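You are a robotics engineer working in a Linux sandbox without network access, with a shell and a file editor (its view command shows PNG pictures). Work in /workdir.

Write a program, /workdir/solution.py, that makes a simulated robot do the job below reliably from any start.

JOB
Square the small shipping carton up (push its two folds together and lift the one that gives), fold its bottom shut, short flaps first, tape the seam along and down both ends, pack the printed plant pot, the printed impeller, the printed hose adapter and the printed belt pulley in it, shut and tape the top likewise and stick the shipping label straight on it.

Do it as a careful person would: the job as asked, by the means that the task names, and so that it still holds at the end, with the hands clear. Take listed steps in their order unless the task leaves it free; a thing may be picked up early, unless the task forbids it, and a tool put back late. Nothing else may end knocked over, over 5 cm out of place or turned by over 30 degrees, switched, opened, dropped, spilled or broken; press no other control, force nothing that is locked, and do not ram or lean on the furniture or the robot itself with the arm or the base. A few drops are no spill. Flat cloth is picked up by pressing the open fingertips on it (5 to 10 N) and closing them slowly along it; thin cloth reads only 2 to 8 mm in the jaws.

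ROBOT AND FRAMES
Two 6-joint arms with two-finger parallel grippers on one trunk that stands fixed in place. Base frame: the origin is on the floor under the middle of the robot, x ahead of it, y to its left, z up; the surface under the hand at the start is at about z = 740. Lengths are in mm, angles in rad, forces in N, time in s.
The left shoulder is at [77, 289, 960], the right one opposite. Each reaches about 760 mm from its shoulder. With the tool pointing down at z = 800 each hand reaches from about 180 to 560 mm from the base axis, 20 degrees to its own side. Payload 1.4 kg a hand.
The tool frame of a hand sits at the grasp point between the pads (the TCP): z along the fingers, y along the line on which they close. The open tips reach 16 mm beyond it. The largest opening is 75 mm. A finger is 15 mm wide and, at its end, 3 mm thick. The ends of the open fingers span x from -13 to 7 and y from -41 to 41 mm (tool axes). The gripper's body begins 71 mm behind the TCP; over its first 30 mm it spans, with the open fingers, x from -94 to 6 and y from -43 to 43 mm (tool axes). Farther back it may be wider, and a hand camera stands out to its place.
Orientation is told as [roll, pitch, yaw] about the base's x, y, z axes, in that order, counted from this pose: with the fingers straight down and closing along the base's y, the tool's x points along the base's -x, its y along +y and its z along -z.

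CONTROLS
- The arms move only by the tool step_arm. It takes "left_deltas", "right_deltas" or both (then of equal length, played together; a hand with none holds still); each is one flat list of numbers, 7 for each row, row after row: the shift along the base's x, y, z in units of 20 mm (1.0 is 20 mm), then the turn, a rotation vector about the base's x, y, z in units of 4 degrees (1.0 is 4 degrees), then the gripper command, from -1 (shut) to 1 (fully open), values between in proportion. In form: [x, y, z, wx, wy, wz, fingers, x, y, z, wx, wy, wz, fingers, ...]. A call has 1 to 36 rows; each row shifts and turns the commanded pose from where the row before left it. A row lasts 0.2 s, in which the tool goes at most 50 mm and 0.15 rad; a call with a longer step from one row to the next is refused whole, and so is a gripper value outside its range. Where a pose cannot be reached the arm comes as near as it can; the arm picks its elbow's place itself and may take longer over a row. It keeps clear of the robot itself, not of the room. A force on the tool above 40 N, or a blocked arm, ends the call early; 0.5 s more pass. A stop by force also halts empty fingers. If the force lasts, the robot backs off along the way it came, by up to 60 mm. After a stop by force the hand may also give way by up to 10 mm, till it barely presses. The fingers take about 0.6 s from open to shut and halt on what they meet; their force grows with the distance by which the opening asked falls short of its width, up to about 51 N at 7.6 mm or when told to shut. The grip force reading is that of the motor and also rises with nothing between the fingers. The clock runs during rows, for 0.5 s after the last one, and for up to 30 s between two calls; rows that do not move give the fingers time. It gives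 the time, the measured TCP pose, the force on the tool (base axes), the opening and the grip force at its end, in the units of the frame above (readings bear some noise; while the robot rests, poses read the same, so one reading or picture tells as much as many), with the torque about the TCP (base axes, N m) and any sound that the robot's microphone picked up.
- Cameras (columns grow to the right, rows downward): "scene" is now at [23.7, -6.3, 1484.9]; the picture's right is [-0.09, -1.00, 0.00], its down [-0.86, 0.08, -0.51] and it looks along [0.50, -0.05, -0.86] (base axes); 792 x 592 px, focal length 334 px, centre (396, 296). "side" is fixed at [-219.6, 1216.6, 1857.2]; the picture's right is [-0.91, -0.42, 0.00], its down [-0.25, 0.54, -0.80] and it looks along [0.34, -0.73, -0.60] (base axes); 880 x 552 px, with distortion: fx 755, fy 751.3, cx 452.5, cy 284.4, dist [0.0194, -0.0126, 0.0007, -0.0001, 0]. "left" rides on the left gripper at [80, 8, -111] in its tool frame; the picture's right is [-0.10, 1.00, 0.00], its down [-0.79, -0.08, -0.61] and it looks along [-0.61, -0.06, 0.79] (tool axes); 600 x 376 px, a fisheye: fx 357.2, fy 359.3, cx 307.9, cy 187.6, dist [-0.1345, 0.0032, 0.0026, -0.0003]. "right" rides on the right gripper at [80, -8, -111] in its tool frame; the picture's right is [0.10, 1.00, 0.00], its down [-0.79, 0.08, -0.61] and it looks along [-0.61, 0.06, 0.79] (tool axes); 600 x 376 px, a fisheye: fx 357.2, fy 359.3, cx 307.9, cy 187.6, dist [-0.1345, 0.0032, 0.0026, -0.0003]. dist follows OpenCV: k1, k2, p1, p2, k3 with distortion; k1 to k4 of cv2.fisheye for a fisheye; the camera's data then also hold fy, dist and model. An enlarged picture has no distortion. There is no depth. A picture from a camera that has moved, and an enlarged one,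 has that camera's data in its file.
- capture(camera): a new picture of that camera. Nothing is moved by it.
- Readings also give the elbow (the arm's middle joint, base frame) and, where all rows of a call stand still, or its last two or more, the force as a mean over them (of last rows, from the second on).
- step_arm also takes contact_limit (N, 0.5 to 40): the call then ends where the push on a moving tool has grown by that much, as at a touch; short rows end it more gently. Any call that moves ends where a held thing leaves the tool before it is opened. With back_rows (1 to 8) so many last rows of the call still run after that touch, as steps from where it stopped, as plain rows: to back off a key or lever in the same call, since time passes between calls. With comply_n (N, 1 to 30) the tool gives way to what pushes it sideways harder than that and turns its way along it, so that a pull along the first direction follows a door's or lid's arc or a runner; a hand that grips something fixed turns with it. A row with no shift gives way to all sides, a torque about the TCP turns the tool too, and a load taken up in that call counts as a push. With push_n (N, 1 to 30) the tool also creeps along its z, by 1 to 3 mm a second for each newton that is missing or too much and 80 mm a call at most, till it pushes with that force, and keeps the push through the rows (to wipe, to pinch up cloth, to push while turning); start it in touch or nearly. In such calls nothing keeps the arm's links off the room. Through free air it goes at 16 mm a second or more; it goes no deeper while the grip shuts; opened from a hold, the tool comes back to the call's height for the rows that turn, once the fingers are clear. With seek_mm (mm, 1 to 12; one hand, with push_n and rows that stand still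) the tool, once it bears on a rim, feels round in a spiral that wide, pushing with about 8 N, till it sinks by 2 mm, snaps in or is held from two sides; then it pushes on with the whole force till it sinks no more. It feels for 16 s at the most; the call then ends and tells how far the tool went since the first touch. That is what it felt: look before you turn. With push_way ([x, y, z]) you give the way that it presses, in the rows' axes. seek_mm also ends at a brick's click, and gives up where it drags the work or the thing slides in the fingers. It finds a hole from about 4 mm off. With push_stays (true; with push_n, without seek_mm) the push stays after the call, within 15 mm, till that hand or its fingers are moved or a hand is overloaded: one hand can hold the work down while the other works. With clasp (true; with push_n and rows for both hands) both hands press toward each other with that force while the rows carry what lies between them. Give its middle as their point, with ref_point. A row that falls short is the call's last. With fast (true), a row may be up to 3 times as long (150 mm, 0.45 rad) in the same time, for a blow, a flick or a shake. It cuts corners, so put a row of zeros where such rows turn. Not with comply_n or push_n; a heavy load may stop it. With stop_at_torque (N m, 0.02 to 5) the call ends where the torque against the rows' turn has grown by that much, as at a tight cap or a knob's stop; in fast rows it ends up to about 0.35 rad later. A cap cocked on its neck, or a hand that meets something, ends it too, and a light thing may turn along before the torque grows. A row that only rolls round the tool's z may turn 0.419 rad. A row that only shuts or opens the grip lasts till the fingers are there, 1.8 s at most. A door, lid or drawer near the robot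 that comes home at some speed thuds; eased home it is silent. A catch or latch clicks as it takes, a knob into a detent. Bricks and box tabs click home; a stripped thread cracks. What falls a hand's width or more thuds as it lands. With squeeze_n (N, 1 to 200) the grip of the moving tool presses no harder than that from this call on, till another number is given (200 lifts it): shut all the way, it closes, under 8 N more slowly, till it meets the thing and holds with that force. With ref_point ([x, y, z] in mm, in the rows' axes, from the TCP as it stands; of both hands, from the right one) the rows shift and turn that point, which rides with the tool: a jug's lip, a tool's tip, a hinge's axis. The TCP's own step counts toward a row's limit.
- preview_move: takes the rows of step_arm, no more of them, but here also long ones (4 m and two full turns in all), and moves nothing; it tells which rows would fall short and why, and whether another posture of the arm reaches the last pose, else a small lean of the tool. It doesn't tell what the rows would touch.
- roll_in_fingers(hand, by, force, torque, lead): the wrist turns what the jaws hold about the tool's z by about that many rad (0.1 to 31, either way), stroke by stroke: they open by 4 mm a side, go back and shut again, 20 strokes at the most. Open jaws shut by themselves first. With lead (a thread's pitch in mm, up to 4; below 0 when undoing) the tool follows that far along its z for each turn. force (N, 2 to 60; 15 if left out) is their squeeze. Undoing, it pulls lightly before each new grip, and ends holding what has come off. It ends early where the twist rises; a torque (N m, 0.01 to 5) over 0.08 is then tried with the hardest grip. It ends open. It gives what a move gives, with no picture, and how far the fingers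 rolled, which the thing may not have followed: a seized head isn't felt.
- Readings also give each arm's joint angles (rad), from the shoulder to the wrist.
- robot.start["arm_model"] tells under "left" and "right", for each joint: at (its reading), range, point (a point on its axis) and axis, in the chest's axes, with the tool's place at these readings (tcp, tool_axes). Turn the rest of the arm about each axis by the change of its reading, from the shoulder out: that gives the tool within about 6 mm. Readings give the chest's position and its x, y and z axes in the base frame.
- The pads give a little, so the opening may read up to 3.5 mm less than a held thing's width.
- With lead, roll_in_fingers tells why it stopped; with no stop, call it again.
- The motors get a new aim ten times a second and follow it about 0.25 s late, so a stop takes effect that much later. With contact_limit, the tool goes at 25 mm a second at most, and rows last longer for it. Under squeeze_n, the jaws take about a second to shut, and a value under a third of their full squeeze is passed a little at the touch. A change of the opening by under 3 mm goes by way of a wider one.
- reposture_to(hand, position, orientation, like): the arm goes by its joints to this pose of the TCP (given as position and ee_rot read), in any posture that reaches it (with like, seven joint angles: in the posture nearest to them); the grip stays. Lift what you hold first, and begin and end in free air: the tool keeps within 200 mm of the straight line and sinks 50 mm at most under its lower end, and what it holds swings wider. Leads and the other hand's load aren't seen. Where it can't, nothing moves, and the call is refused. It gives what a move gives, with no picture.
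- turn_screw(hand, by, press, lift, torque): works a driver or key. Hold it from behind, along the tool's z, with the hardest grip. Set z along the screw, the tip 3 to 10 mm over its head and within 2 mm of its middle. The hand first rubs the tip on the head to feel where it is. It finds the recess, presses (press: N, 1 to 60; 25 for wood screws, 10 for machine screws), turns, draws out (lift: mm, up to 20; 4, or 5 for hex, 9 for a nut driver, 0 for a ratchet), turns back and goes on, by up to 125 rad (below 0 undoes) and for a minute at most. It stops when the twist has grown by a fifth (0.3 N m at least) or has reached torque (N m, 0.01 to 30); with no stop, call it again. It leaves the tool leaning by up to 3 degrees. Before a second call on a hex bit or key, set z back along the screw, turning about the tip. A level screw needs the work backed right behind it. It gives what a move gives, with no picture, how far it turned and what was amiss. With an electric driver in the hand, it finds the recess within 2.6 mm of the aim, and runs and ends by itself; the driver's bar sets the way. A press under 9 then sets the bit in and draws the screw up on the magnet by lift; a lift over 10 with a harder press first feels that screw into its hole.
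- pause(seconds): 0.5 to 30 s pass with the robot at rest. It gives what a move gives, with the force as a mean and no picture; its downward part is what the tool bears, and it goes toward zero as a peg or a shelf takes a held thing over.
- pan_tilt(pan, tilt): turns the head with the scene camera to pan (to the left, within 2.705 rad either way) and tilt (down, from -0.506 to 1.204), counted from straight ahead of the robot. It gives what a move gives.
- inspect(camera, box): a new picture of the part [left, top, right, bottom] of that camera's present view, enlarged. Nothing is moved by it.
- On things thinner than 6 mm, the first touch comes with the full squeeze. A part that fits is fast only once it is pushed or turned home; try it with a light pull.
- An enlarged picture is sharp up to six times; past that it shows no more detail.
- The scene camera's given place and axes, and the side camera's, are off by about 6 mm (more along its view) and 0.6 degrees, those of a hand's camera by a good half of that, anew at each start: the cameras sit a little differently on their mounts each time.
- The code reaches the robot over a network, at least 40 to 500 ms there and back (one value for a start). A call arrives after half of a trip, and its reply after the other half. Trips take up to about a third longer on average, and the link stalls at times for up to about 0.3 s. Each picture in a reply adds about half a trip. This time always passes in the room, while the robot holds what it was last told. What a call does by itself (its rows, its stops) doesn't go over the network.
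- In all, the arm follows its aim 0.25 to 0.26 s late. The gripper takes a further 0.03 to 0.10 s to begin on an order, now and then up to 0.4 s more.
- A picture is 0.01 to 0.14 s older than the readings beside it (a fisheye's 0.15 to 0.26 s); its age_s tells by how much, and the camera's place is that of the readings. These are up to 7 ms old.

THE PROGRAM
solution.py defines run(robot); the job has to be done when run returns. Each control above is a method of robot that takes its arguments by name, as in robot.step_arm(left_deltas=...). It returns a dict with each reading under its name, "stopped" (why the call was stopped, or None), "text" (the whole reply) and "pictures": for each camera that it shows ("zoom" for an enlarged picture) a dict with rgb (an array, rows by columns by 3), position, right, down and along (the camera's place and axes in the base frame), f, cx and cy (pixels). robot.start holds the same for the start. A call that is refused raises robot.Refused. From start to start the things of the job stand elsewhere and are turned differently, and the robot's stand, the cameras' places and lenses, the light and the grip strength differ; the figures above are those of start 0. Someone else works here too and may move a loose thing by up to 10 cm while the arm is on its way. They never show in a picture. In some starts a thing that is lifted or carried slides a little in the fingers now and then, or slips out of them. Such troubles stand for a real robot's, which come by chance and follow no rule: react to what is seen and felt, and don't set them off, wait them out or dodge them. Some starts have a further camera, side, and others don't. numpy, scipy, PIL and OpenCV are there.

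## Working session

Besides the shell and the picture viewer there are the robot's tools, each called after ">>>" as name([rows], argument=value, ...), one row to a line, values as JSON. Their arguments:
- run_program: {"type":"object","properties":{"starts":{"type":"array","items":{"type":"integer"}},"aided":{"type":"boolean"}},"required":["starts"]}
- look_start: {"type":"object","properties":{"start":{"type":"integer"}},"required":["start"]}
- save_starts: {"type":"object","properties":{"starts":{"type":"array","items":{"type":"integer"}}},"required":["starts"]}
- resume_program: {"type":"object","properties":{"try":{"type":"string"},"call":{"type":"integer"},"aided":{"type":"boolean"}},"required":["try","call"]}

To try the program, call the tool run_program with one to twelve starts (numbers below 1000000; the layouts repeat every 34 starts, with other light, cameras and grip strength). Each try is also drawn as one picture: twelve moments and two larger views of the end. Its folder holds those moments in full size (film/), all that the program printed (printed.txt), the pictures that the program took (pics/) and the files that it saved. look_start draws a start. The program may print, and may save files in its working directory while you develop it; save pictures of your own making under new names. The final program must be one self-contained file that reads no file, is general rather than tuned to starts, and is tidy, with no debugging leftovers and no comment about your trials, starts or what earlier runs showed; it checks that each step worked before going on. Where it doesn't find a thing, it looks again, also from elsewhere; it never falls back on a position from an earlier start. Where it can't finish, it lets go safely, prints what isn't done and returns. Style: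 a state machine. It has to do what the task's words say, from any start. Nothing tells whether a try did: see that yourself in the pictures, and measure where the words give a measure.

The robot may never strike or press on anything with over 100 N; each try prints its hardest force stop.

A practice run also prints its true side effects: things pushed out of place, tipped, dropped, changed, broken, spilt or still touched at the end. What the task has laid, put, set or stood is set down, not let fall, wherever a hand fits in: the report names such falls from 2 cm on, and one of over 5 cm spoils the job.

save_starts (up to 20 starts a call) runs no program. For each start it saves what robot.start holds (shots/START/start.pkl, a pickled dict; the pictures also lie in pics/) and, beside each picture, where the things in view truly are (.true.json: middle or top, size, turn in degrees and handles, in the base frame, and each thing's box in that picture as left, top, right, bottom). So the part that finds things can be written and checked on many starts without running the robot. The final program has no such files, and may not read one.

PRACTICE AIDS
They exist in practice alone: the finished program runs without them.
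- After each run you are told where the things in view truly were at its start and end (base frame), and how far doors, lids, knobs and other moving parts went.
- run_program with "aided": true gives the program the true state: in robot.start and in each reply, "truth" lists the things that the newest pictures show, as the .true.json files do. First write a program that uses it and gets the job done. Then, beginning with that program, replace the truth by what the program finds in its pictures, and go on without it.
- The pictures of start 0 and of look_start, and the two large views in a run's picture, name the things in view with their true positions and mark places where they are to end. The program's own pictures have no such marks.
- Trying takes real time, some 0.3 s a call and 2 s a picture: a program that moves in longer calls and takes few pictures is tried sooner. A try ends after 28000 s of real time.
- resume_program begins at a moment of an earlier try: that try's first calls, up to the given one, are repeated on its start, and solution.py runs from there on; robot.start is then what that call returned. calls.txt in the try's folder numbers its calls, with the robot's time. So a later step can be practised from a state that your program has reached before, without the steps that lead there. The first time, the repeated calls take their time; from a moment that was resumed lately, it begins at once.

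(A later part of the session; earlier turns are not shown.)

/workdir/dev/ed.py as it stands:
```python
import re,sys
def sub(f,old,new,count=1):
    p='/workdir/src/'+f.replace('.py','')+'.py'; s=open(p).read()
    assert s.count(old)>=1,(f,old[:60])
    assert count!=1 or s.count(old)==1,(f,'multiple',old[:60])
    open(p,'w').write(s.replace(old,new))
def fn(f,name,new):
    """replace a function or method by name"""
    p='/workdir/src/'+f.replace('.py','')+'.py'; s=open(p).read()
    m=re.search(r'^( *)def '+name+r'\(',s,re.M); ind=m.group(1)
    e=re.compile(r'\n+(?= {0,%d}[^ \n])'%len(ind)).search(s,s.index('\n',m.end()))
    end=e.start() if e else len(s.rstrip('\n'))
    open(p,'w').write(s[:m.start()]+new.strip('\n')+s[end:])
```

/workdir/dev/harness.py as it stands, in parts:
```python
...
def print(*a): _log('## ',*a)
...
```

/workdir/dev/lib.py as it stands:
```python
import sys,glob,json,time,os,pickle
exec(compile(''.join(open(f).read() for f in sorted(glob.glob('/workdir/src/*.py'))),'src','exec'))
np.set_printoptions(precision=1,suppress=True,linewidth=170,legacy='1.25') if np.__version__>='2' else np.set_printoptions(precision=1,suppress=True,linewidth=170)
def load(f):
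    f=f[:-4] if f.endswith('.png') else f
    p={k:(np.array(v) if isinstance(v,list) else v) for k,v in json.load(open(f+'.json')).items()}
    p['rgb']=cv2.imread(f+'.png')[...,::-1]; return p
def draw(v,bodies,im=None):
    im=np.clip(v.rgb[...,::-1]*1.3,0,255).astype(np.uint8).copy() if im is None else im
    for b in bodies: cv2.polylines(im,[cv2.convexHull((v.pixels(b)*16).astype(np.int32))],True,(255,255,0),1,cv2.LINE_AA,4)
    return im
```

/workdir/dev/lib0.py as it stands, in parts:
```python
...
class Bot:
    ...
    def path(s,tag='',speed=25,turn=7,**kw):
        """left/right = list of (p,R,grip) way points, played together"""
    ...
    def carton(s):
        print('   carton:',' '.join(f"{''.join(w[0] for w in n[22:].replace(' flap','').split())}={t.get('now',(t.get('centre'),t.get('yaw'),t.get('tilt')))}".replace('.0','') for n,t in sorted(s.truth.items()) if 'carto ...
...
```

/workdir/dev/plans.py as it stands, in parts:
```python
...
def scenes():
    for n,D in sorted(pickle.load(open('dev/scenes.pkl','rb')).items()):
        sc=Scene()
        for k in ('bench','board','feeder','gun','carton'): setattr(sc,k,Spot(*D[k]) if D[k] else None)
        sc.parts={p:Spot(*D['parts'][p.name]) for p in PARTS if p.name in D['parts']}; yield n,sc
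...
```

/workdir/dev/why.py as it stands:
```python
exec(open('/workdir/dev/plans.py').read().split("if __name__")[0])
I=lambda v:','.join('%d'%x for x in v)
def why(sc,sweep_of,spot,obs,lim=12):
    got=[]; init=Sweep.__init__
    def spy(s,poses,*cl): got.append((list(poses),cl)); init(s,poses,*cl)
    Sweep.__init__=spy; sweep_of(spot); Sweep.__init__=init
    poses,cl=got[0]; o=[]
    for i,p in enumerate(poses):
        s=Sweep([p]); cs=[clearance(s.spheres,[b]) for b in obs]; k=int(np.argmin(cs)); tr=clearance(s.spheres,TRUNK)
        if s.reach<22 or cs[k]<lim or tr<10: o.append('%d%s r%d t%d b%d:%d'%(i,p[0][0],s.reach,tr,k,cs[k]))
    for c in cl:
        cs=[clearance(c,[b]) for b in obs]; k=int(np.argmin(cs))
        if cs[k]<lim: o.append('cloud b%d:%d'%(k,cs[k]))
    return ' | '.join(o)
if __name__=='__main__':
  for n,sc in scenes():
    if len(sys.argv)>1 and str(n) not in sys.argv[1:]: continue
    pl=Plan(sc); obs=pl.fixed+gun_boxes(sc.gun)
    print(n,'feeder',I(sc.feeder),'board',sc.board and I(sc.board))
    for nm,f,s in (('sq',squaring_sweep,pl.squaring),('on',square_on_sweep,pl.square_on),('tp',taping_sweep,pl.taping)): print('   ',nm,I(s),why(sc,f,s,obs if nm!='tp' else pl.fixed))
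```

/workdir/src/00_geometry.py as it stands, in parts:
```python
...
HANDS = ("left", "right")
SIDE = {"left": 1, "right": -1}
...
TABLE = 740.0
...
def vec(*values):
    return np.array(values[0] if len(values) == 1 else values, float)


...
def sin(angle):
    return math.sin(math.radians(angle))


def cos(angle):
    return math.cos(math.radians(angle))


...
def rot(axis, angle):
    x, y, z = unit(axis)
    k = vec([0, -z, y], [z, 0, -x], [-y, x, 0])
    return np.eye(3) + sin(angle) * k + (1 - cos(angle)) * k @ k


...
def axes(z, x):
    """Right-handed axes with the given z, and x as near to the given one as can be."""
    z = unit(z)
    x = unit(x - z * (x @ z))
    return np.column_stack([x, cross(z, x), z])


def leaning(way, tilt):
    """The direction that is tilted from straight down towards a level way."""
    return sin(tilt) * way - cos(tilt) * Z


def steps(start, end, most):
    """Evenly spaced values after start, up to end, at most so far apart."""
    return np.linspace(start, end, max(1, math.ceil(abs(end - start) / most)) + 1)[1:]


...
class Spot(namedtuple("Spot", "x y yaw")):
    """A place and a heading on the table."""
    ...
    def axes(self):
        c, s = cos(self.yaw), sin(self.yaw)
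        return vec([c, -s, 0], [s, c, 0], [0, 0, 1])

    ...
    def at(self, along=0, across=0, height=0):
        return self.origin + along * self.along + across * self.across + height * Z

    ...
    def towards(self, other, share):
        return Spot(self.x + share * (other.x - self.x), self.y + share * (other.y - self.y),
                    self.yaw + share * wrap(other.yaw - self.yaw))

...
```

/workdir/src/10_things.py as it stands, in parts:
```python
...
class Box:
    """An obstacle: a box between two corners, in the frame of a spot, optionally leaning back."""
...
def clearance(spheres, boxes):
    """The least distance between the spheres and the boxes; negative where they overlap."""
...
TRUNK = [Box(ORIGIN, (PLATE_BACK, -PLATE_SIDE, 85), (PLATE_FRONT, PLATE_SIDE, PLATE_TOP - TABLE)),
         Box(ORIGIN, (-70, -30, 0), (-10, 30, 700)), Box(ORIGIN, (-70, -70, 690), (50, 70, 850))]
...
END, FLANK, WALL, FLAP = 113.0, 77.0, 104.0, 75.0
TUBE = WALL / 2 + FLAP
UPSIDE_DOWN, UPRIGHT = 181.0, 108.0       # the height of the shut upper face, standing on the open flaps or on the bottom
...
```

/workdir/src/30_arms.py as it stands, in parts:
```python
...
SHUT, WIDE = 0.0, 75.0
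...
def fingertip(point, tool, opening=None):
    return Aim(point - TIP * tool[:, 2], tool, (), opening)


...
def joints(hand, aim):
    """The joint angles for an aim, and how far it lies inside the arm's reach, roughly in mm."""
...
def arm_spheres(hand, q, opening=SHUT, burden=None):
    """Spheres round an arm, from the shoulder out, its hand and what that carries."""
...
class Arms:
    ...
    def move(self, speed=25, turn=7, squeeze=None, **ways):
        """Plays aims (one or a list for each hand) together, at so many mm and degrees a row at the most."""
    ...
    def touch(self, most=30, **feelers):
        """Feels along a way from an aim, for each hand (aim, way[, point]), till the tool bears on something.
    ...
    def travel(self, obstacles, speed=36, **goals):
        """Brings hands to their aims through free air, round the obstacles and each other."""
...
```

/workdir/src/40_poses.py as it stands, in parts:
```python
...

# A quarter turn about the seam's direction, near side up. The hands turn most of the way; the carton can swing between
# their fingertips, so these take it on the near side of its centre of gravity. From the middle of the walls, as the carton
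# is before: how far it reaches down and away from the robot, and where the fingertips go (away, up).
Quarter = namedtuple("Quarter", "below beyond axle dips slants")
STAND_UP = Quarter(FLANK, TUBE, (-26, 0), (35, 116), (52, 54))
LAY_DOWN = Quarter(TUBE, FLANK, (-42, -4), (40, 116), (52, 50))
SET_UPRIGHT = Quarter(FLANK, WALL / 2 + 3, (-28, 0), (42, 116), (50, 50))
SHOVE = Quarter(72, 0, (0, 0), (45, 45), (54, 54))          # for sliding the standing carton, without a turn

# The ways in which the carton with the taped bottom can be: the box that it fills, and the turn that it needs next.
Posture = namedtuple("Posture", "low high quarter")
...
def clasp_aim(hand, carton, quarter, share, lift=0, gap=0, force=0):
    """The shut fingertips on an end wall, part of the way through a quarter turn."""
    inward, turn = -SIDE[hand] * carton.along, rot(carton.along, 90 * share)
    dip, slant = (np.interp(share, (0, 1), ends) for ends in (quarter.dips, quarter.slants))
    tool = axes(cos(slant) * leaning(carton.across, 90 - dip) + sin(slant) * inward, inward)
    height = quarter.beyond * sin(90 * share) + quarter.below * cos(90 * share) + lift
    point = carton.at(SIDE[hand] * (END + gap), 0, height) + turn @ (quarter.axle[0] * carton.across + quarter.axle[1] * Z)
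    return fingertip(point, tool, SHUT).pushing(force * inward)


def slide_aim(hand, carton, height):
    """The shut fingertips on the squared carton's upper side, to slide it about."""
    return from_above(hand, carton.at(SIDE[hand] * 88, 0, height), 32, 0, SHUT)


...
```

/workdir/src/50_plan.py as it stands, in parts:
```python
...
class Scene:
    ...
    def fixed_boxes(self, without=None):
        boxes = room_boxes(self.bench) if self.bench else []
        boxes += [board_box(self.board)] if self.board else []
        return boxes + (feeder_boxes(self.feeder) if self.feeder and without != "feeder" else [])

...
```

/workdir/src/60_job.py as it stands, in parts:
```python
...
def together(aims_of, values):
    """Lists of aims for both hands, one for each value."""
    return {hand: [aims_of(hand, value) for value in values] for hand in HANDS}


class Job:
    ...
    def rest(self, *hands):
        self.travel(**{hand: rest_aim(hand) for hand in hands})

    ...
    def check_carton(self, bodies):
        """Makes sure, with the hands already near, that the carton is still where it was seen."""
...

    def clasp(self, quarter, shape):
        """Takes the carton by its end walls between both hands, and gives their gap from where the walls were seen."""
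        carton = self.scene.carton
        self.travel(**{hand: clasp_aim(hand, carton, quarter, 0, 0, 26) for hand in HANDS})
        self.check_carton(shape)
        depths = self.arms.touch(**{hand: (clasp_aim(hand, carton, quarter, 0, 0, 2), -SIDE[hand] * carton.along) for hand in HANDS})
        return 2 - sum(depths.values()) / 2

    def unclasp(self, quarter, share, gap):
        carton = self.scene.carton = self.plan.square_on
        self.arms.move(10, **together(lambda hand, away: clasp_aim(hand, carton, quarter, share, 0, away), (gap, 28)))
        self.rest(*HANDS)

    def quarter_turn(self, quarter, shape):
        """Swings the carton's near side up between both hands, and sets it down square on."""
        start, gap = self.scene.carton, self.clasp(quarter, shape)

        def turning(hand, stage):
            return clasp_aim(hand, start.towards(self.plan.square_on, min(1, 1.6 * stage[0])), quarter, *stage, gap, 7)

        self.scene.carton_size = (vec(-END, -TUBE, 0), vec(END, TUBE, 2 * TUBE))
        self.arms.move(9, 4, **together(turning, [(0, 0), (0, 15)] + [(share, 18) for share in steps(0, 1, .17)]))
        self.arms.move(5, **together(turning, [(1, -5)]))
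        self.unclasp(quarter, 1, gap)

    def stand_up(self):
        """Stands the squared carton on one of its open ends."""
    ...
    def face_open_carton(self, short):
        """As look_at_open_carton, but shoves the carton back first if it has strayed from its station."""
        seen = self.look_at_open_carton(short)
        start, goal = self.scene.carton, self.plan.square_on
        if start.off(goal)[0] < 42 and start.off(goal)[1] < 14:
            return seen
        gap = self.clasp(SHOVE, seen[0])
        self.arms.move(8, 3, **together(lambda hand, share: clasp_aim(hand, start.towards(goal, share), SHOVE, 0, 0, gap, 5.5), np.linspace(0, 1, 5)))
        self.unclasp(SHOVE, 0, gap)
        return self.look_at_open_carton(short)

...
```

```bash
cd /workdir && ./lg 068 | cut -c1-140
```

```text
=== /workdir/runs/068_start9
resumed /workdir/runs/067_start9/snap_066_stand_up.pkl 0.6 stand_up
== stand_up call 66
   > fit_carton #67 413,-13,88 [] q0.92 | C 437,-13,742 y-91.0 t0 in 392,-13,819 bb=0 bt=0 bw=88 rb=0 rt=0 rw=91
   > find_posture #67 lying
   > view #68 C 437,-13,742 y-91.0 t0 in 392,-13,819 bb=0 bt=0 bw=88 rb=0 rt=0 rw=91
   > fit_carton #68 437,-13,89 [91.3] q0.99 | C 437,-13,742 y-91.0 t0 in 392,-13,819 bb=0 bt=0 bw=88 rb=0 rt=0 rw=91
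   > fit_carton #68 437,-13,89 [91.2] q0.99 | C 437,-13,742 y-91.0 t0 in 392,-13,819 bb=0 bt=0 bw=88 rb=0 rt=0 rw=91
   > fit_carton #68 437,-11,89 [90.3] q0.99 | C 437,-13,742 y-91.0 t0 in 392,-13,819 bb=0 bt=0 bw=88 rb=0 rt=0 rw=91
##  stand_up: something stands where the hand is to go
== recover call 68
#70 136s let_go:102 m |l 395,300,1219 e1,0,-1 F-1,-1,-1 w0.0
   > resync left 1,0,-1 -> 1,0,-1 time_s: 136.8 left_position: [379.1, 300.1, 1222.9] left_ee_
#72 137s let_go:102 m |r 393,-300,1220 e-1,0,0 F0,0,2 w0.0
   > resync right -1,0,0 -> -1,-1,0 time_s: 138.6 left_position: [379.1, 300.0, 1223.0] left_ee_
== stand_up call 73
   > fit_carton #74 414,-13,88 [] q0.92 | C 437,-13,742 y-91.0 t0 in 392,-13,819 bb=0 bt=0 bw=88 rb=0 rt=0 rw=91
   > find_posture #74 lying
   > view #75 C 437,-13,742 y-91.0 t0 in 392,-13,819 bb=0 bt=0 bw=88 rb=0 rt=0 rw=91
   > fit_carton #75 437,-12,89 [90.8] q0.99 | C 437,-13,742 y-91.0 t0 in 392,-13,819 bb=0 bt=0 bw=88 rb=0 rt=0 rw=91
   > fit_carton #75 438,-14,89 [91.6] q0.99 | C 437,-13,742 y-91.0 t0 in 392,-13,819 bb=0 bt=0 bw=88 rb=0 rt=0 rw=91
   > fit_carton #75 437,-12,89 [90.8] q0.99 | C 437,-13,742 y-91.0 t0 in 392,-13,819 bb=0 bt=0 bw=88 rb=0 rt=0 rw=91
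##  stand_up: something stands where the hand is to go
== recover call 75
#77 142s let_go:102 m |l 395,300,1219 e1,0,-1 F1,0,0 w0.0
   > resync left 1,0,-1 -> 1,0,-1 time_s: 142.9 left_position: [379.1, 300.1, 1223.0] left_ee_
#79 143s let_go:102 m |r 393,-300,1220 e-1,0,0 F-1,0,2 w0.0
   > resync right -1,0,0 -> -1,0,0 time_s: 144.7 left_position: [379.0, 300.1, 1223.0] left_ee_
== stand_up call 80
   > fit_carton #81 412,-13,89 [] q0.92 | C 437,-13,742 y-91.0 t0 in 392,-13,819 bb=0 bt=0 bw=88 rb=0 rt=0 rw=91
   > find_posture #81 lying
   > view #82 C 437,-13,742 y-91.0 t0 in 392,-13,819 bb=0 bt=0 bw=88 rb=0 rt=0 rw=91
   > fit_carton #82 438,-14,89 [91.6] q0.99 | C 437,-13,742 y-91.0 t0 in 392,-13,819 bb=0 bt=0 bw=88 rb=0 rt=0 rw=91
   > fit_carton #82 438,-14,89 [91.3] q0.99 | C 437,-13,742 y-91.0 t0 in 392,-13,819 bb=0 bt=0 bw=88 rb=0 rt=0 rw=91
   > fit_carton #82 437,-12,89 [90.8] q0.99 | C 437,-13,742 y-91.0 t0 in 392,-13,819 bb=0 bt=0 bw=88 rb=0 rt=0 rw=91
##  stand_up: something stands where the hand is to go
== recover call 82
#84 148s let_go:102 m |l 394,300,1219 e1,0,-1 F1,0,0 w0.0
   > resync left 1,0,-1 -> 1,0,-1 time_s: 149.1 left_position: [379.0, 300.1, 1223.1] left_ee_
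#86 150s let_go:102 m |r 394,-300,1220 e0,0,0 F1,1,1 w0.0
   > resync right 0,0,0 -> 0,0,0 time_s: 150.9 left_position: [379.0, 300.1, 1223.1] left_ee_
== stand_up call 87
   > fit_carton #88 414,-13,88 [] q0.92 | C 437,-13,742 y-91.0 t0 in 392,-13,819 bb=0 bt=0 bw=88 rb=0 rt=0 rw=91
   > find_posture #88 lying
   > view #89 C 437,-13,742 y-91.0 t0 in 392,-13,819 bb=0 bt=0 bw=88 rb=0 rt=0 rw=91
   > fit_carton #89 437,-13,89 [91.1] q0.99 | C 437,-13,742 y-91.0 t0 in 392,-13,819 bb=0 bt=0 bw=88 rb=0 rt=0 rw=91
   > fit_carton #89 437,-13,89 [91.3] q0.99 | C 437,-13,742 y-91.0 t0 in 392,-13,819 bb=0 bt=0 bw=88 rb=0 rt=0 rw=91
   > fit_carton #89 437,-13,89 [91.2] q0.99 | C 437,-13,742 y-91.0 t0 in 392,-13,819 bb=0 bt=0 bw=88 rb=0 rt=0 rw=91
##  stand_up: something stands where the hand is to go
== recover call 89
#91 154s let_go:102 m |l 394,300,1219 e1,0,-1 F1,0,-1 w0.0
   > resync left 1,0,-1 -> 1,0,-1 time_s: 155.3 left_position: [379.0, 300.1, 1223.2] left_ee_
#93 156s let_go:102 m |r 394,-300,1220 e0,0,0 F0,0,1 w0.0
   > resync right 0,0,0 -> 0,0,0 time_s: 157.0 left_position: [379.0, 300.1, 1223.2] left_ee_
== stand_up call 94
   > fit_carton #95 414,-13,88 [] q0.92 | C 437,-13,742 y-91.0 t0 in 392,-13,819 bb=0 bt=0 bw=88 rb=0 rt=0 rw=91
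   > find_posture #95 lying
   > view #96 C 437,-13,742 y-91.0 t0 in 392,-13,819 bb=0 bt=0 bw=88 rb=0 rt=0 rw=91
   > fit_carton #96 437,-13,89 [91.3] q0.99 | C 437,-13,742 y-91.0 t0 in 392,-13,819 bb=0 bt=0 bw=88 rb=0 rt=0 rw=91
   > fit_carton #96 437,-14,89 [91.5] q0.99 | C 437,-13,742 y-91.0 t0 in 392,-13,819 bb=0 bt=0 bw=88 rb=0 rt=0 rw=91
   > fit_carton #96 437,-11,89 [90.3] q0.99 | C 437,-13,742 y-91.0 t0 in 392,-13,819 bb=0 bt=0 bw=88 rb=0 rt=0 rw=91
##  stand_up: something stands where the hand is to go
== recover call 96
#98 160s let_go:102 m |l 394,300,1219 e1,0,-1 F0,0,1 w0.0
   > resync left 1,0,-1 -> 0,0,-1 time_s: 161.4 left_position: [378.9, 300.1, 1223.2] left_ee_
#100 162s let_go:102 m |r 394,-300,1220 e0,0,0 F-1,0,0 w0.0
   > resync right 0,0,0 -> 0,0,0 time_s: 163.2 left_position: [378.9, 300.1, 1223.2] left_ee_
== stand_up call 101
#103 166s let_go:102 m |l 394,300,1219 e0,0,-1 F0,0,0 w0.0
   > resync left 0,0,-1 -> 0,0,-1 time_s: 167.0 left_position: [378.9, 300.1, 1223.3] left_ee_
#105 167s let_go:102 m |r 394,-299,1220 e0,1,0 F-1,-1,-1 w0.0
   > resync right 0,1,0 -> 0,0,0 time_s: 168.7 left_position: [378.9, 300.1, 1223.3] left_ee_
#108 171s let_go:102 m |l 394,300,1219 e0,0,-1 F1,0,1 w0.0
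   > resync left 0,0,-1 -> 0,0,-1 time_s: 172.5 left_position: [378.9, 300.1, 1223.3] left_ee_
#110 173s let_go:102 m |r 393,-299,1220 e0,1,0 F1,0,0 w0.0
   > resync right 0,1,0 -> 0,1,0 time_s: 174.3 left_position: [378.9, 300.0, 1223.3] left_ee_
##  Not done: square the carton up; fold its bottom shut; tape its bottom; pack the parts; fold its top shut; tape its top; put the tape gun
== end done
```

```bash
cd /workdir && cat > /tmp/a.py <<'E'
exec(open('/workdir/dev/plans.py').read().split("if __name__")[0])
S=dict(scenes())
def aim(h,c,Q,share,dip,slant,roll,gap,lift=0):
    a=clasp_aim(h,c,Q._replace(dips=(dip,dip),slants=(slant,slant)),share,lift,gap)
    return fingertip(a.tip,a.axes@rot(Z,SIDE[h]*roll),0)
def ev(c,Q,share,obs,d,s,r,own):
    o=[]
    for h in HANDS:
        for gap in (0,22):
            a=aim(h,c,Q,share,d,s,r,gap); q,sp=joints(h,a); P=arm_spheres(h,q)
            o.append((sp,clearance(P,TRUNK),clearance(P,obs),(P[:,2]-P[:,3]).min()-TABLE,clearance(P[:-10],[Box(c,*own)])))
    return np.min(o,0)
res=[]
for d in (35,45,55,65):
  for s in (40,46,52,60):
    for r in (0,20,40,60,80):
        own=((-END,-TUBE,0),(END,TUBE,154))
        v=[ev(c,STAND_UP,0,S[n].fixed_boxes(),d,s,r,own) for n,c in ((9,Spot(437,-13,90)),(1,Spot(460,-40,90)),(2,Spot(446,20,90)),(5,Spot(484,-110,90)))]
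        w=[ev(c,SET_UPRIGHT,0,S[n].fixed_boxes(),d,s,r,own) for n,c in ((9,Spot(386,40,90)),(1,Spot(386,-60,90)))]
        u=[ev(c,LAY_DOWN,0,S[n].fixed_boxes(),d,s,r,((-END,-FLANK,0),(END,FLANK,181))) for n,c in ((9,Spot(386,40,90)),(1,Spot(386,-60,90)))]
        m=np.min(v+w+u,0); res.append((min(m[0]-10,m[1]-10,m[2],m[3]-10,m[4]),d,s,r,round(-d+r*sin(s)),np.min(v,0),np.min(w,0),np.min(u,0)))
for x in sorted(res,key=lambda x:-x[0])[:12]: print(*x[1:])
print([x[1:] for x in res if x[1:4]==(45,52,0)])
print('end')
res=[]
for d in (90,100,110,118):
  for s in (46,52,60):
    for r in (0,-20,-40):
        v=[ev(c,Q,1,[],d,s,r,((-END,-FLANK,0),(END,FLANK,254))) for c in (Spot(378,-60,90),Spot(440,0,90)) for Q in (STAND_UP,SET_UPRIGHT)]
        m=np.min(v,0); res.append((min(m[0]-10,m[4]),d,s,r,round(d-r*sin(s)),m))
for x in sorted(res,key=lambda x:-x[0])[:8]: print(*x[1:])
E
python3 /tmp/a.py
```

```text
65 46 80 -7 [133.1  72.8  38.7  74.9  36. ] [123.6  68.8  44.2  74.9  36. ] [123.4  59.4  88.9 120.9  41.4]
55 46 80 3 [125.3  74.2  42.8  74.9  35.5] [96.2 60.6 52.7 74.9 35.5] [ 95.7  46.9  93.2 120.9  39.4]
45 46 80 13 [112.9  74.6  40.8  69.7  35.4] [69.2 56.2 55.3 69.7 35.4] [ 68.6  42.2  90.4 115.7  38.9]
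55 52 80 8 [103.9  72.8  32.1  74.4  44.1] [99.3 65.9 46.2 74.4 44.1] [ 96.   51.9  82.5 120.4  46.1]
55 40 60 -16 [135.3  74.7  38.2  74.7  31.8] [91.1 54.1 46.9 74.7 31.8] [ 92.4  48.   93.5 120.7  37.4]
35 46 80 23 [89.3 74.  39.4 47.6 35.4] [45.7 54.5 54.7 47.6 35.4] [41.5 41.5 86.5 93.6 41.3]
65 40 60 -26 [153.4  73.3  30.8  74.8  32.5] [120.5  67.2  37.1  74.8  32.5] [121.2  70.1  84.4 120.8  39.4]
55 46 60 -12 [123.5  73.3  29.2  74.2  40.2] [95.2 57.6 37.9 74.2 40.2] [ 92.6  49.1  83.7 120.2  43.7]
45 52 80 18 [94.9 73.1 28.8 63.2 44.1] [76.7 62.7 45.6 63.2 44.1] [ 71.7  48.7  81.4 109.2  45.6]
65 52 80 -2 [112.5  70.7  28.2  74.3  44.1] [115.7  72.7  37.   74.3  44.1] [115.3  60.8  82.9 120.3  47.3]
35 52 80 28 [85.8 72.5 28.2 42.3 44.1] [56.5 57.  45.  42.3 44.1] [49.6 49.1 78.2 88.3 47.4]
65 40 80 -14 [154.9  73.7  48.   75.5  27.8] [122.8  65.4  51.   75.5  27.8] [125.9  59.   94.8 121.5  35.6]
[(45, 52, 0, -45, array([36.2, 68.1, -6.4, 39.6, 35.5]), array([42.9, 54.9,  5.1, 39.6, 35.6]), array([40.5, 62.9, 24.6, 85.6, 64.8]))]
end
110 52 0 110 [ 26.   62.5 999.   51.4  30.4]
110 46 0 110 [ 28.5  63.5 999.   61.5  15.2]
100 46 0 100 [ 25.2  67.8 999.   63.5  15.2]
90 46 0 90 [ 23.9  71.1 999.   65.6  15.2]
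100 52 0 100 [ 23.6  66.3 999.   52.9  30.4]
118 52 0 118 [ 23.5  58.8 999.   50.5  30.4]
90 52 0 90 [ 23.4  69.3 999.   54.8  30.4]
118 60 0 118 [ 19.6  57.6 999.   36.4  49.7]
```

```bash
cd /workdir && python3 - <<'E'
s=open('/tmp/a.py').read(); exec(s[:s.index('res=[]')])
for sl in (46,52):
 for r in (50,70,90):
  print('slant',sl,'roll',r)
  for d in (25,35):
        own=((-END,-TUBE,0),(END,TUBE,154))
        v=[ev(c,STAND_UP,0,S[n].fixed_boxes(),d,sl,r,own) for n,c in ((9,Spot(437,-13,90)),(1,Spot(460,-40,90)),(2,Spot(446,20,90)),(5,Spot(484,-110,90)))]
        w=[ev(c,Q,0,S[n].fixed_boxes(),d,sl,r,own) for n,c in ((9,Spot(386,40,90)),(1,Spot(386,-60,90))) for Q in (SET_UPRIGHT,LAY_DOWN)]
        print('   start',d,np.min(v,0).astype(int),np.min(w,0).astype(int),end='')
  print()
  for d in (95,105,115):
        v=[ev(c,Q,1,[],d,sl,r,((-END,-FLANK,0),(END,FLANK,254))) for c in (Spot(378,-60,90),Spot(440,0,90)) for Q in (STAND_UP,SET_UPRIGHT)]
        print('   end',d,np.min(v,0).astype(int),end='')
  print()
E
```

```text
slant 46 roll 50
   start 25 [39 70 26 52 42] [-5 22 35 52 42]   start 35 [95 72 24 73 42] [44 29 36 73 42]
   end 95 [ 94  66 999  73  35]   end 105 [ 57  61 999  64  35]   end 115 [  9  54 999  56  35]
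slant 46 roll 70
   start 25 [45 70 32 33 37] [ 2 23 51 33 37]   start 35 [92 73 37 56 37] [43 35 52 56 37]
   end 95 [ 85  66 999  79  37]   end 105 [ 50  60 999  74  37]   end 115 [  0  53 999  62  37]
slant 46 roll 90
   start 25 [45 65 28 20 33] [ 4 21 56 20 33]   start 35 [85 74 28 40 33] [39 49 57 40 33]
   end 95 [ 79  66 999  80  33]   end 105 [ 45  60 999  79  33]   end 115 [ -8  52 999  74  33]
slant 52 roll 50
   start 25 [43 68 17 50 50] [-5 33 28 50 50]   start 35 [82 70 16 72 50] [52 34 29 72 50]
   end 95 [ 92  65 999  63  47]   end 105 [ 57  60 999  55  47]   end 115 [ 19  54 999  47  47]
slant 52 roll 70
   start 25 [46 70 28 29 46] [ 1 31 42 29 46]   start 35 [84 71 29 51 46] [51 42 43 51 46]
   end 95 [ 89  65 999  77  46]   end 105 [ 53  59 999  66  46]   end 115 [ 10  52 999  54  46]
slant 52 roll 90
   start 25 [45 71 15 16 42] [ 1 26 46 16 42]   start 35 [86 73 19 35 42] [46 55 47 35 42]
   end 95 [ 84  65 999  79  42]   end 105 [ 50  59 999  78  42]   end 115 [  3  52 999  68  42]
```

```bash
cd /workdir && cat > /tmp/e.py <<'E'
import sys; sys.path.insert(0,'/workdir/dev')
from ed import *
sub('40_poses','''The hands turn most of the way; the carton can swing between
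# their fingertips, so these take it on the near side of its centre of gravity. From the middle of the walls, as the carton
# is before: how far it reaches down and away from the robot, and where the fingertips go (away, up).''','''The carton may swing between the turning fingertips, so these
# take it on the near side of its centre of gravity. From the middle of the walls, as the carton is before: how far it
# reaches down and away from the robot, and where the fingertips go (away, up).''')
sub('40_poses','"below beyond axle dips slants"','"below beyond axle"')
sub('40_poses',', (35, 116), (52, 54))',')')
sub('40_poses',', (40, 116), (52, 50))',')')
sub('40_poses',', (42, 116), (50, 50))',')')
sub('40_poses',', (45, 45), (54, 54))          #',')            #')
sub('40_poses','''    dip, slant = (np.interp(share, (0, 1), ends) for ends in (quarter.dips, quarter.slants))
    tool = axes(cos(slant) * leaning(carton.across, 90 - dip) + sin(slant) * inward, inward)
''','''    tool = axes(cos(47) * leaning(carton.across, 50 - 60 * share) + sin(47) * inward, inward) @ rot(Z, SIDE[hand] * (70 - 40 * share))
''')
E
python3 /tmp/e.py; python3 dev/why.py 1 2 6 9 22; ./mk fold_short_flaps "_stepwise(job,1,\"scene\")"
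```

```text
1 feeder 388,302,-160 board 638,-13,1
    sq 446,20,90 
    on 370,-60,90 
    tp 454,-80,135 
2 feeder 523,325,-149 board 630,118,0
    sq 462,40,90 
    on 378,-20,90 
    tp 446,-80,135 
6 feeder 568,321,-135 board 566,-15,-10
    sq 424,100,90 0l r101 t-10 b8:246 | cloud b6:-4 | cloud b7:11 | cloud b7:-5 | cloud b8:-3
    on 394,0,90 
    tp 402,-120,135 2l r82 t4 b6:212 | 8r r80 t0 b1:161 | cloud b6:6
9 feeder 510,275,-135 board 637,-62,1
    sq 446,0,90 4r r158 t71 b10:-1 | cloud b7:9
    on 370,-40,90 15l r140 t73 b8:9
    tp 446,-80,135 
22 feeder 717,286,-99 board 786,-16,2
    sq 484,0,90 
    on 438,0,90 34l r21 t60 b8:273
    tp 476,-60,135 
03:58:21
```

>>> resume_program(try="067_start9", call=66, aided=true)

```text
start 9: the program ran to its end; ended at 246 s after 93 calls; force stops 0; side effects: none; picture: runs/069_start9/film.png
truly, at the start (base frame, mm): small shipping carton middle [380.0, 35.0, 742.0], turned -90.0 degrees; printed plant pot middle [262.0, 386.0, 764.0], turned -70.0 degrees; small shipping carton inside top [335.0, 35.0, 818.0], turned -90.0 degrees; printed impeller middle [272.0, 264.0, 753.0], turned -128.0 degrees; printed hose adapter middle [229.0, -287.0, 759.0], turned 144.0 degrees; printed belt pulley middle [264.0, -362.0, 751.0], turned -97.0 degrees; shipping label middle [492.0, 257.0, 815.0], turned -45.0 degrees; small shipping carton back bottom flap middle [291.0, -115.0, 751.0], turned to 0.0 degrees (shut 90.0, open 0.0); small shipping carton back wall middle [380.0, -115.0, 751.0], turned to 178.0 degrees (shut 90.0, open 0.0); small shipping carton back top flap middle [469.0, -115.0, 751.0], turned to 0.0 degrees (shut 90.0, open 0.0); small shipping carton left bottom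 flap middle [295.0, 70.0, 748.0], turned to 0.0 degrees (shut 90.0, open 0.0); small shipping carton left wall middle [380.0, 70.0, 748.0], turned to 2.0 degrees (shut 90.0, open 0.0); label feeder middle [511.0, 276.0, 777.0], turned -45.0 degrees; small shipping carton front bottom flap middle [291.0, 35.0, 742.0], turned to 0.0 degrees (shut 90.0, open 0.0); small shipping carton left top flap middle [465.0, 70.0, 748.0], turned to 0.0 degrees (shut 90.0, open 0.0); small shipping carton front top flap middle [469.0, 35.0, 742.0], turned to 0.0 degrees (shut 90.0, open 0.0)
truly, at the end (base frame, mm): small shipping carton middle [369.0, 89.0, 742.0], turned -68.0 degrees; printed plant pot middle [262.0, 386.0, 764.0], turned -70.0 degrees; small shipping carton inside top [328.0, 73.0, 818.0], turned -68.0 degrees; printed impeller middle [272.0, 264.0, 753.0], turned -128.0 degrees; printed hose adapter middle [463.0, -489.0, 759.0], turned -173.0 degrees; printed belt pulley middle [264.0, -362.0, 751.0], turned -97.0 degrees; shipping label middle [492.0, 257.0, 815.0], turned -45.0 degrees; small shipping carton back top flap middle [469.0, 81.0, 889.0], turned to 0.0 degrees (shut 90.0, open 0.0); small shipping carton back wall middle [386.0, 48.0, 889.0], turned to 107.6 degrees (shut 90.0, open 0.0); small shipping carton left top flap middle [415.0, 204.0, 816.0], turned to 0.3 degrees (shut 90.0, open 0.0); small shipping carton left wall middle [336.0, 172.0, 816.0], turned to 72.4 degrees (shut 90.0, open 0.0); small shipping carton back bottom flap middle [304.0, 14.0, 888.0], turned to 0.0 degrees (shut 90.0, open 0.0)
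truly, parts that move: small shipping carton back bottom flap turns from 90 (shut) to 0 (open) degrees: 0 at the start, 0 to 0 on the way, 0 at the end; small shipping carton back wall turns from 90 (shut) to 0 (open) degrees: 178 at the start, 88.5 to 178 on the way, 107.6 at the end; small shipping carton back top flap turns from 90 (shut) to 0 (open) degrees: 0 at the start, 0 to 0 on the way, 0 at the end; small shipping carton left bottom flap turns from 90 (shut) to 0 (open) degrees: 0 at the start, 0 to 0.4 on the way, 0.4 at the end; small shipping carton left wall turns from 90 (shut) to 0 (open) degrees: 2 at the start, 2 to 91.5 on the way, 72.4 at the end; small shipping carton front bottom flap turns from 90 (shut) to 0 (open) degrees: 0 at the start, 0 to 0.2 on the way, 0.2 at the end; small shipping carton left top flap turns from 90 (shut) to 0 (open) degrees: 0 at the start, 0 to 0.4 on the way, 0.3 at the end; small shipping carton front top flap turns from 90 (shut) to 0 (open) degrees: 0 at the start, 0 to 1.2 on the way, 1.2 at the end
```

```bash
cd /workdir && ./lg 069 | cut -c1-125 | sed 's/ [bflr][btw]=.*//' | head -40
```

```text
=== /workdir/runs/069_start9
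resumed /workdir/runs/068_start9/snap_068_recover.pkl 0.0 recover
== recover call 68
#70 135s let_go:102 m |l 395,300,1219 e1,0,-1 F-1,-1,-1 w0.0
   > resync left 1,0,-1 -> 1,0,-1 time_s: 136.2 left_position: [379.1, 300.1, 1222.9] left_ee_
#72 137s let_go:102 m |r 393,-300,1220 e-1,0,0 F0,0,2 w0.0
   > resync right -1,0,0 -> -1,0,0 time_s: 137.9 left_position: [379.1, 300.0, 1223.0] left_ee_
== stand_up call 73
   > fit_carton #74 414,-14,88 [] q0.92 | C 437,-13,742 y-91.0 t0 in 392,-13,819
   > find_posture #74 lying
   > view #75 C 437,-13,742 y-91.0 t0 in 392,-13,819
   > fit_carton #75 437,-14,89 [91.6] q0.99 | C 437,-13,742 y-91.0 t0 in 392,-13,819
   > fit_carton #75 438,19,90 [78.7] q0.96 | C 437,-13,742 y-91.0 t0 in 392,-13,819
   > fit_carton #75 437,-12,89 [90.9] q0.99 | C 437,-13,742 y-91.0 t0 in 392,-13,819
#76 142s clasp:407 m |l 416,126,819 e3,1,2 F1,1,5 w0.0 |r 412,-153,820 e3,0,3 F0,0,2 w0.0
   > fit_carton #77 437,-14,89 [] q0.99 | C 437,-13,742 y-91.0 t0 in 392,-13,819
#78 144s clasp:409 m |l 415,97,817 e2,5,0 F-1,2,2 w0.0 |r 413,-126,815 e3,-8,-2 F0,-3,3 w0.0
#79 145s clasp:409 m |l 415,93,815 e2,7,-2 F-1,3,1 w0.0 |r 414,-125,814 e4,-8,-3 F0,-4,1 w0.0
#80 146s clasp:409 m |l 415,92,813 e3,8,-4 F1,3,-3 w0.0 |r 414,-124,811 e4,-10,-6 F-1,-4,1 w0.0
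#81 147s quarter_tu:425 m |l 409,91,815 e-4,-3,-2 F-2,5,-2 w0.0 |r 408,-121,814 e-2,1,-3 F2,-4,3 w0.0
   > step #82 C 433,15,746 y-91.0 t2 in 390,16,824
#83 148s quarter_tu:425 m |l 406,89,830 e-7,-5,-2 F1,5,-5 w0.0 |r 408,-120,828 e-1,1,-4 F0,-6,-3 w0.0
   > step #84 C 425,16,759 y-89.0 t7 in 389,17,841
#85 150s quarter_tu:425 m |l 385,95,877 e-11,-14,5 F-1,0,-3 w0.0 |r 385,-97,874 e-8,10,2 F0,-2,-3 w0.0
   > step #86 C 390,37,797 y-86.0 t20 in 370,49,882
#87 151s quarter_tu:425 m |l 370,108,907 e-10,-14,6 F-6,-1,-2 w0.0 |r 370,-83,906 e-8,11,5 F3,-2,-2 w0.0
   > step #88 C 365,45,817 y-83.0 t28 in 354,64,903
#89 153s quarter_tu:425 m |l 358,124,929 e-7,-14,8 F-2,-1,0 w0.0 |r 359,-68,927 e-5,11,6 F-8,-1,-1 w0.0
   > step #90 C 338,62,833 y-75.0 t38 in 344,79,920
#91 155s quarter_tu:425 m |l 351,134,938 e-6,-14,9 F-4,-1,0 w0.0 |r 353,-57,937 e-4,11,8 F-2,-2,0 w0.0
   > step #92 C 326,69,842 y-74.0 t43 in 339,89,928
#93 156s quarter_tu:425 m |l 359,134,938 e-4,-14,12 F0,0,1 w0.0 |r 358,-56,932 e-5,12,7 F-4,-1,0 w0.0
   > step #94 C 328,74,844 y-75.0 t46 in 347,92,929
#95 158s quarter_tu:425 m |l 367,133,926 e-3,-15,15 F-4,-1,1 w0.0 |r 366,-56,917 e-4,12,6 F-6,1,-2 w0.0
   > step #96 C 335,81,839 y-74.0 t46 in 356,95,924
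#97 159s quarter_tu:426 m |l 369,133,906 e-1,-15,18 F0,2,2 w0.0 |r 368,-57,896 e-2,11,8 F-1,-1,0 w0.0
   > step #98 C 339,85,826 y-73.0 t41 in 354,93,913
#99 160s unclasp:414 m |l 369,148,893 e-1,0,0 F2,0,0 w0.0 |r 369,-71,889 e-1,-2,-4 F-5,1,-1 w0.0
   > step #100 C 352,86,796 y-74.0 t26 in 347,84,884
#101 162s unclasp:414 m |l 370,179,893 e0,-2,0 F-3,-2,0 w0.0 |r 369,-102,892 e-1,-1,-1 F-1,2,0 w0.0
```

```bash
cd /workdir && cat > /tmp/e.py <<'E'
import sys; sys.path.insert(0,'/workdir/dev')
from ed import *
import re
p='/workdir/src/40_poses.py'; s=open(p).read()
a=s.index("# A quarter turn about"); b=s.index("# The ways in which")
s=s[:a]+'''# A quarter turn about the seam's direction, near side up. The carton may swing between the turning fingertips, so these
# take it on the near side of its centre of gravity. From the middle of the walls, as the carton is before: how far it
# reaches down, up and away from the robot, and where the fingertips go (away, up). The open carton would fold flat
# again between them, so there the right ones are higher than the left, by twice the stagger.
Quarter = namedtuple("Quarter", "below above beyond axle stagger")
STAND_UP = Quarter(FLANK, FLANK, TUBE, (-36, -2), 5)
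LAY_DOWN = Quarter(TUBE, UPSIDE_DOWN - TUBE, FLANK, (-52, -4), 0)
SET_UPRIGHT = Quarter(FLANK, FLANK, WALL / 2 + 3, (-38, -2), 0)
SHOVE = Quarter(TUBE, None, 0, (0, -10), 0)                 # for sliding the standing carton, without a turn

'''+s[b:]
s=s.replace("quarter.axle[1] * Z)","(quarter.axle[1] - SIDE[hand] * quarter.stagger) * Z)")
s=s.replace('''def slide_aim(''','''def feeling_aim(hand, carton, quarter, height):
    """The fingertips, turned much as for a clasp, over the carton's upper side."""
    point = carton.at(SIDE[hand] * (END - 22), quarter.axle[0] / 2, quarter.below + quarter.above + height)
    return fingertip(point, clasp_aim(hand, carton, quarter, .3).axes, SHUT)


def slide_aim(''')
open(p,'w').write(s)
fn('60_job','clasp','''
    def clasp(self, quarter, shape):
        """Takes the carton by its end walls between both hands, which first feel how high it is.

        Gives a function for a hand's aim from then on, with the arguments of clasp_aim but for the quarter.
        """
        arms, carton, rise, gap = self.arms, self.scene.carton, dict.fromkeys(HANDS, 0), 0

        def holding(hand, spot, share, lift=0, away=0, force=0):
            return clasp_aim(hand, spot, quarter, share, lift + rise[hand], gap + away, force)

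        if quarter.above:
            self.travel(**{hand: feeling_aim(hand, carton, quarter, 40) for hand in HANDS})
            self.check_carton(shape)
            rise = {hand: -depth for hand, depth in arms.touch(**{hand: (feeling_aim(hand, carton, quarter, 4), -Z) for hand in HANDS}).items()}
            arms.move(15, **{hand: [feeling_aim(hand, carton, quarter, 18 + rise[hand]), holding(hand, carton, 0, quarter.above + 20, 24),
                                    holding(hand, carton, 0, 0, 24)] for hand in HANDS})
        else:
            self.travel(**{hand: holding(hand, carton, 0, 0, 26) for hand in HANDS})
            self.check_carton(shape)
        gap = 2 - sum(arms.touch(**{hand: (holding(hand, carton, 0, 0, 2), -SIDE[hand] * carton.along) for hand in HANDS}).values()) / 2
        return holding
''')
fn('60_job','unclasp','''
    def unclasp(self, holding, share):
        carton = self.scene.carton = self.plan.square_on
        self.arms.move(10, **together(lambda hand, away: holding(hand, carton, share, 0, away), (0, 28)))
        self.rest(*HANDS)
''')
fn('60_job','quarter_turn','''
    def quarter_turn(self, quarter, shape):
        """Swings the carton's near side up between both hands, and sets it down square on."""
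        start, holding = self.scene.carton, self.clasp(quarter, shape)

        def turning(hand, stage):
            return holding(hand, start.towards(self.plan.square_on, min(1, 1.6 * stage[0])), *stage, 0, 5.5)

        self.scene.carton_size = (vec(-END, -TUBE, 0), vec(END, TUBE, 2 * TUBE))
        self.arms.move(9, 4, **together(turning, [(0, 0), (0, 15)] + [(share, 18) for share in steps(0, 1, .17)]))
        self.arms.move(5, **together(turning, [(1, -5)]))
        self.unclasp(holding, 1)
''')
sub('60_job','''        gap = self.clasp(SHOVE, seen[0])
        self.arms.move(8, 3, **together(lambda hand, share: clasp_aim(hand, start.towards(goal, share), SHOVE, 0, 0, gap, 5.5), np.linspace(0, 1, 5)))
        self.unclasp(SHOVE, 0, gap)
''','''        holding = self.clasp(SHOVE, seen[0])
        self.arms.move(8, 3, **together(lambda hand, share: holding(hand, start.towards(goal, share), 0, 0, 0, 4), np.linspace(0, 1, 5)))
        self.unclasp(holding, 0)
''')
E
python3 /tmp/e.py; ./mk fold_short_flaps "_stepwise(job,2,\"scene\")"
```

```text
04:01:31
```

>>> resume_program(try="067_start9", call=66, aided=true)

```text
start 9: the program ran to its end; ended at 253 s after 92 calls; force stops 0; side effects: none; picture: runs/070_start9/film.png
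truly, at the start (base frame, mm): small shipping carton middle [380.0, 35.0, 742.0], turned -90.0 degrees; printed plant pot middle [262.0, 386.0, 764.0], turned -70.0 degrees; small shipping carton inside top [335.0, 35.0, 818.0], turned -90.0 degrees; printed impeller middle [272.0, 264.0, 753.0], turned -128.0 degrees; printed hose adapter middle [229.0, -287.0, 759.0], turned 144.0 degrees; printed belt pulley middle [264.0, -362.0, 751.0], turned -97.0 degrees; shipping label middle [492.0, 257.0, 815.0], turned -45.0 degrees; small shipping carton back bottom flap middle [291.0, -115.0, 751.0], turned to 0.0 degrees (shut 90.0, open 0.0); small shipping carton back wall middle [380.0, -115.0, 751.0], turned to 178.0 degrees (shut 90.0, open 0.0); small shipping carton back top flap middle [469.0, -115.0, 751.0], turned to 0.0 degrees (shut 90.0, open 0.0); small shipping carton left bottom flap middle [295.0, 70.0, 748.0], turned to 0.0 degrees (shut 90.0, open 0.0); small shipping carton left wall middle [380.0, 70.0, 748.0], turned to 2.0 degrees (shut 90.0, open 0.0); label feeder middle [511.0, 276.0, 777.0], turned -45.0 degrees; small shipping carton front bottom flap middle [291.0, 35.0, 742.0], turned to 0.0 degrees (shut 90.0, open 0.0); small shipping carton left top flap middle [465.0, 70.0, 748.0], turned to 0.0 degrees (shut 90.0, open 0.0); small shipping carton front top flap middle [469.0, 35.0, 742.0], turned to 0.0 degrees (shut 90.0, open 0.0)
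truly, at the end (base frame, mm): small shipping carton middle [373.0, 76.0, 742.0], turned -79.0 degrees; printed plant pot middle [262.0, 386.0, 764.0], turned -70.0 degrees; small shipping carton inside top [329.0, 68.0, 818.0], turned -79.0 degrees; printed impeller middle [272.0, 264.0, 753.0], turned -128.0 degrees; printed hose adapter middle [463.0, -489.0, 759.0], turned -173.0 degrees; printed belt pulley middle [264.0, -362.0, 751.0], turned -97.0 degrees; shipping label middle [492.0, 257.0, 815.0], turned -45.0 degrees; small shipping carton back wall middle [381.0, 34.0, 889.0], turned to 106.7 degrees (shut 90.0, open 0.0); small shipping carton back top flap middle [468.0, 51.0, 889.0], turned to 0.1 degrees (shut 90.0, open 0.0); small shipping carton left wall middle [356.0, 165.0, 816.0], turned to 73.3 degrees (shut 90.0, open 0.0); small shipping carton left top flap middle [439.0, 181.0, 816.0], turned to 0.8 degrees (shut 90.0, open 0.0); small shipping carton back bottom flap middle [293.0, 18.0, 889.0], turned to 0.2 degrees (shut 90.0, open 0.0)
truly, parts that move: small shipping carton back bottom flap turns from 90 (shut) to 0 (open) degrees: 0 at the start, 0 to 0.2 on the way, 0.2 at the end; small shipping carton back wall turns from 90 (shut) to 0 (open) degrees: 178 at the start, 68.8 to 178 on the way, 106.7 at the end; small shipping carton back top flap turns from 90 (shut) to 0 (open) degrees: 0 at the start, 0 to 0.1 on the way, 0.1 at the end; small shipping carton left bottom flap turns from 90 (shut) to 0 (open) degrees: 0 at the start, 0 to 0.4 on the way, 0.4 at the end; small shipping carton left wall turns from 90 (shut) to 0 (open) degrees: 2 at the start, 2 to 111.2 on the way, 73.3 at the end; small shipping carton front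 bottom flap turns from 90 (shut) to 0 (open) degrees: 0 at the start, 0 to 1.2 on the way, 1.2 at the end; small shipping carton left top flap turns from 90 (shut) to 0 (open) degrees: 0 at the start, 0 to 0.8 on the way, 0.8 at the end; small shipping carton front top flap turns from 90 (shut) to 0 (open) degrees: 0 at the start, 0 to 1 on the way, 1 at the end
```

```bash
cd /workdir && ./lg 070 "" "clasp" | cut -c1-125 | sed 's/ [bflr][btw]=.*//' | head -36
```

```text
=== /workdir/runs/070_start9
#76 141s clasp:415 m |l 423,79,936 e2,2,2 F-4,2,2 w0.0 |r 421,-106,937 e3,-1,3 F-3,-1,2 w0.0
   > fit_carton #77 437,-14,89 [] q0.99 | C 437,-13,742 y-91.0 t0 in 392,-13,819
#78 144s clasp:417 m |l 424,77,892 e3,0,4 F0,0,2 w0.0 |r 424,-100,908 e6,5,20 F0,-1,5 w0.0
#79 145s clasp:417 m |l 424,75,892 e4,-2,10 F0,0,2 w0.0 |r 422,-100,908 e4,4,10 F0,0,0 w0.0
#80 146s clasp:418 m |l 404,123,899 e1,0,-2 F6,0,-1 w0.0 |r 399,-150,925 e0,1,-2 F7,1,-1 w0.0
   > step #81 C 436,-13,742 y-91.0 t0 in 392,-13,818
#82 148s clasp:418 m |l 405,124,806 e1,1,2 F0,-1,5 w0.0 |r 401,-152,832 e2,-1,2 F-2,2,5 w0.0
   > step #83 C 436,-13,742 y-91.0 t0 in 392,-13,818
#84 150s clasp:423 m |l 405,98,803 e2,7,0 F-1,4,3 w0.0 |r 405,-127,828 e5,-8,-2 F-4,-4,4 w0.0
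#85 151s clasp:423 m |l 406,96,803 e3,8,0 F0,5,2 w0.0 |r 407,-127,827 e7,-11,-4 F0,-5,1 w0.0
#86 152s quarter_tu:439 m |l 400,97,815 e-4,-1,-4 F1,4,-4 w0.0 |r 400,-126,842 e1,0,-3 F0,-5,-2 w0.0
   > step #87 C 435,-11,749 y-88.0 t3 in 395,-13,829
#88 155s quarter_tu:439 m |l 359,118,895 e-9,-9,1 F5,0,-4 w0.0 |r 365,-89,921 e-6,8,2 F-3,-4,-3 w0.0
   > step #89 C 397,-6,778 y-85.0 t14 in 364,-26,858
#90 158s quarter_tu:439 m |l 341,145,930 e-5,-7,2 F-7,-2,-1 w0.0 |r 353,-67,953 e-1,5,4 F-3,-2,-1 w0.0
   > step #91 C 352,6,798 y-85.0 t22 in 339,-5,885
#92 160s quarter_tu:439 m |l 360,144,921 e-3,-8,6 F-3,-1,0 w0.0 |r 371,-61,939 e-2,11,8 F-3,-1,1 w0.0
   > step #93 C 390,11,742 y-83.0 t0 in 346,5,818
#94 162s quarter_tu:440 m |l 361,142,899 e-2,-9,8 F-1,0,1 w0.0 |r 372,-61,917 e-1,11,9 F0,1,0 w0.0
   > step #95 C 390,11,742 y-83.0 t0 in 346,5,818
#96 164s unclasp:428 m |l 362,179,897 e-1,-1,1 F-3,0,0 w0.0 |r 373,-99,914 e0,1,1 F1,1,-2 w0.0
   > step #97 C 390,11,742 y-83.0 t0 in 346,5,818
#98 168s unclasp:429 m |l 394,300,1216 e0,0,-4 F3,-1,4 w0.0 |r 393,-297,1218 e-1,3,-2 F4,3,6 w0.0
== stand_up call 98
   > fit_carton #99 370,9,95 [] q0.91 | C 390,11,742 y-83.0 t0 in 346,5,818
   > find_posture #99 lying
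   > view #100 C 390,11,742 y-83.0 t0 in 346,5,818
   > fit_carton #100 391,12,97 [91.2] q0.99 | C 390,11,742 y-83.0 t0 in 346,5,818
   > fit_carton #100 388,37,97 [81.5] q0.97 | C 390,11,742 y-83.0 t0 in 346,5,818
   > fit_carton #100 391,14,97 [90.3] q0.99 | C 390,11,742 y-83.0 t0 in 346,5,818
#101 172s clasp:415 m |l 364,101,935 e2,1,1 F0,1,1 w0.0 |r 386,-80,936 e2,1,2 F-1,1,2 w0.0
   > fit_carton #102 391,12,97 [] q0.99 | C 390,11,742 y-83.0 t0 in 346,5,818
#103 175s clasp:417 m |l 364,99,892 e2,-1,4 F5,1,1 w0.0 |r 390,-74,907 e5,7,19 F-1,-1,5 w0.0
#104 176s clasp:417 m |l 366,97,891 e5,-3,9 F-2,1,5 w0.0 |r 388,-75,908 e4,6,11 F-1,1,1 w0.0
#105 177s clasp:418 m |l 338,143,898 e0,0,-2 F4,-2,0 w0.0 |r 373,-128,925 e1,1,-2 F6,0,0 w0.0
```

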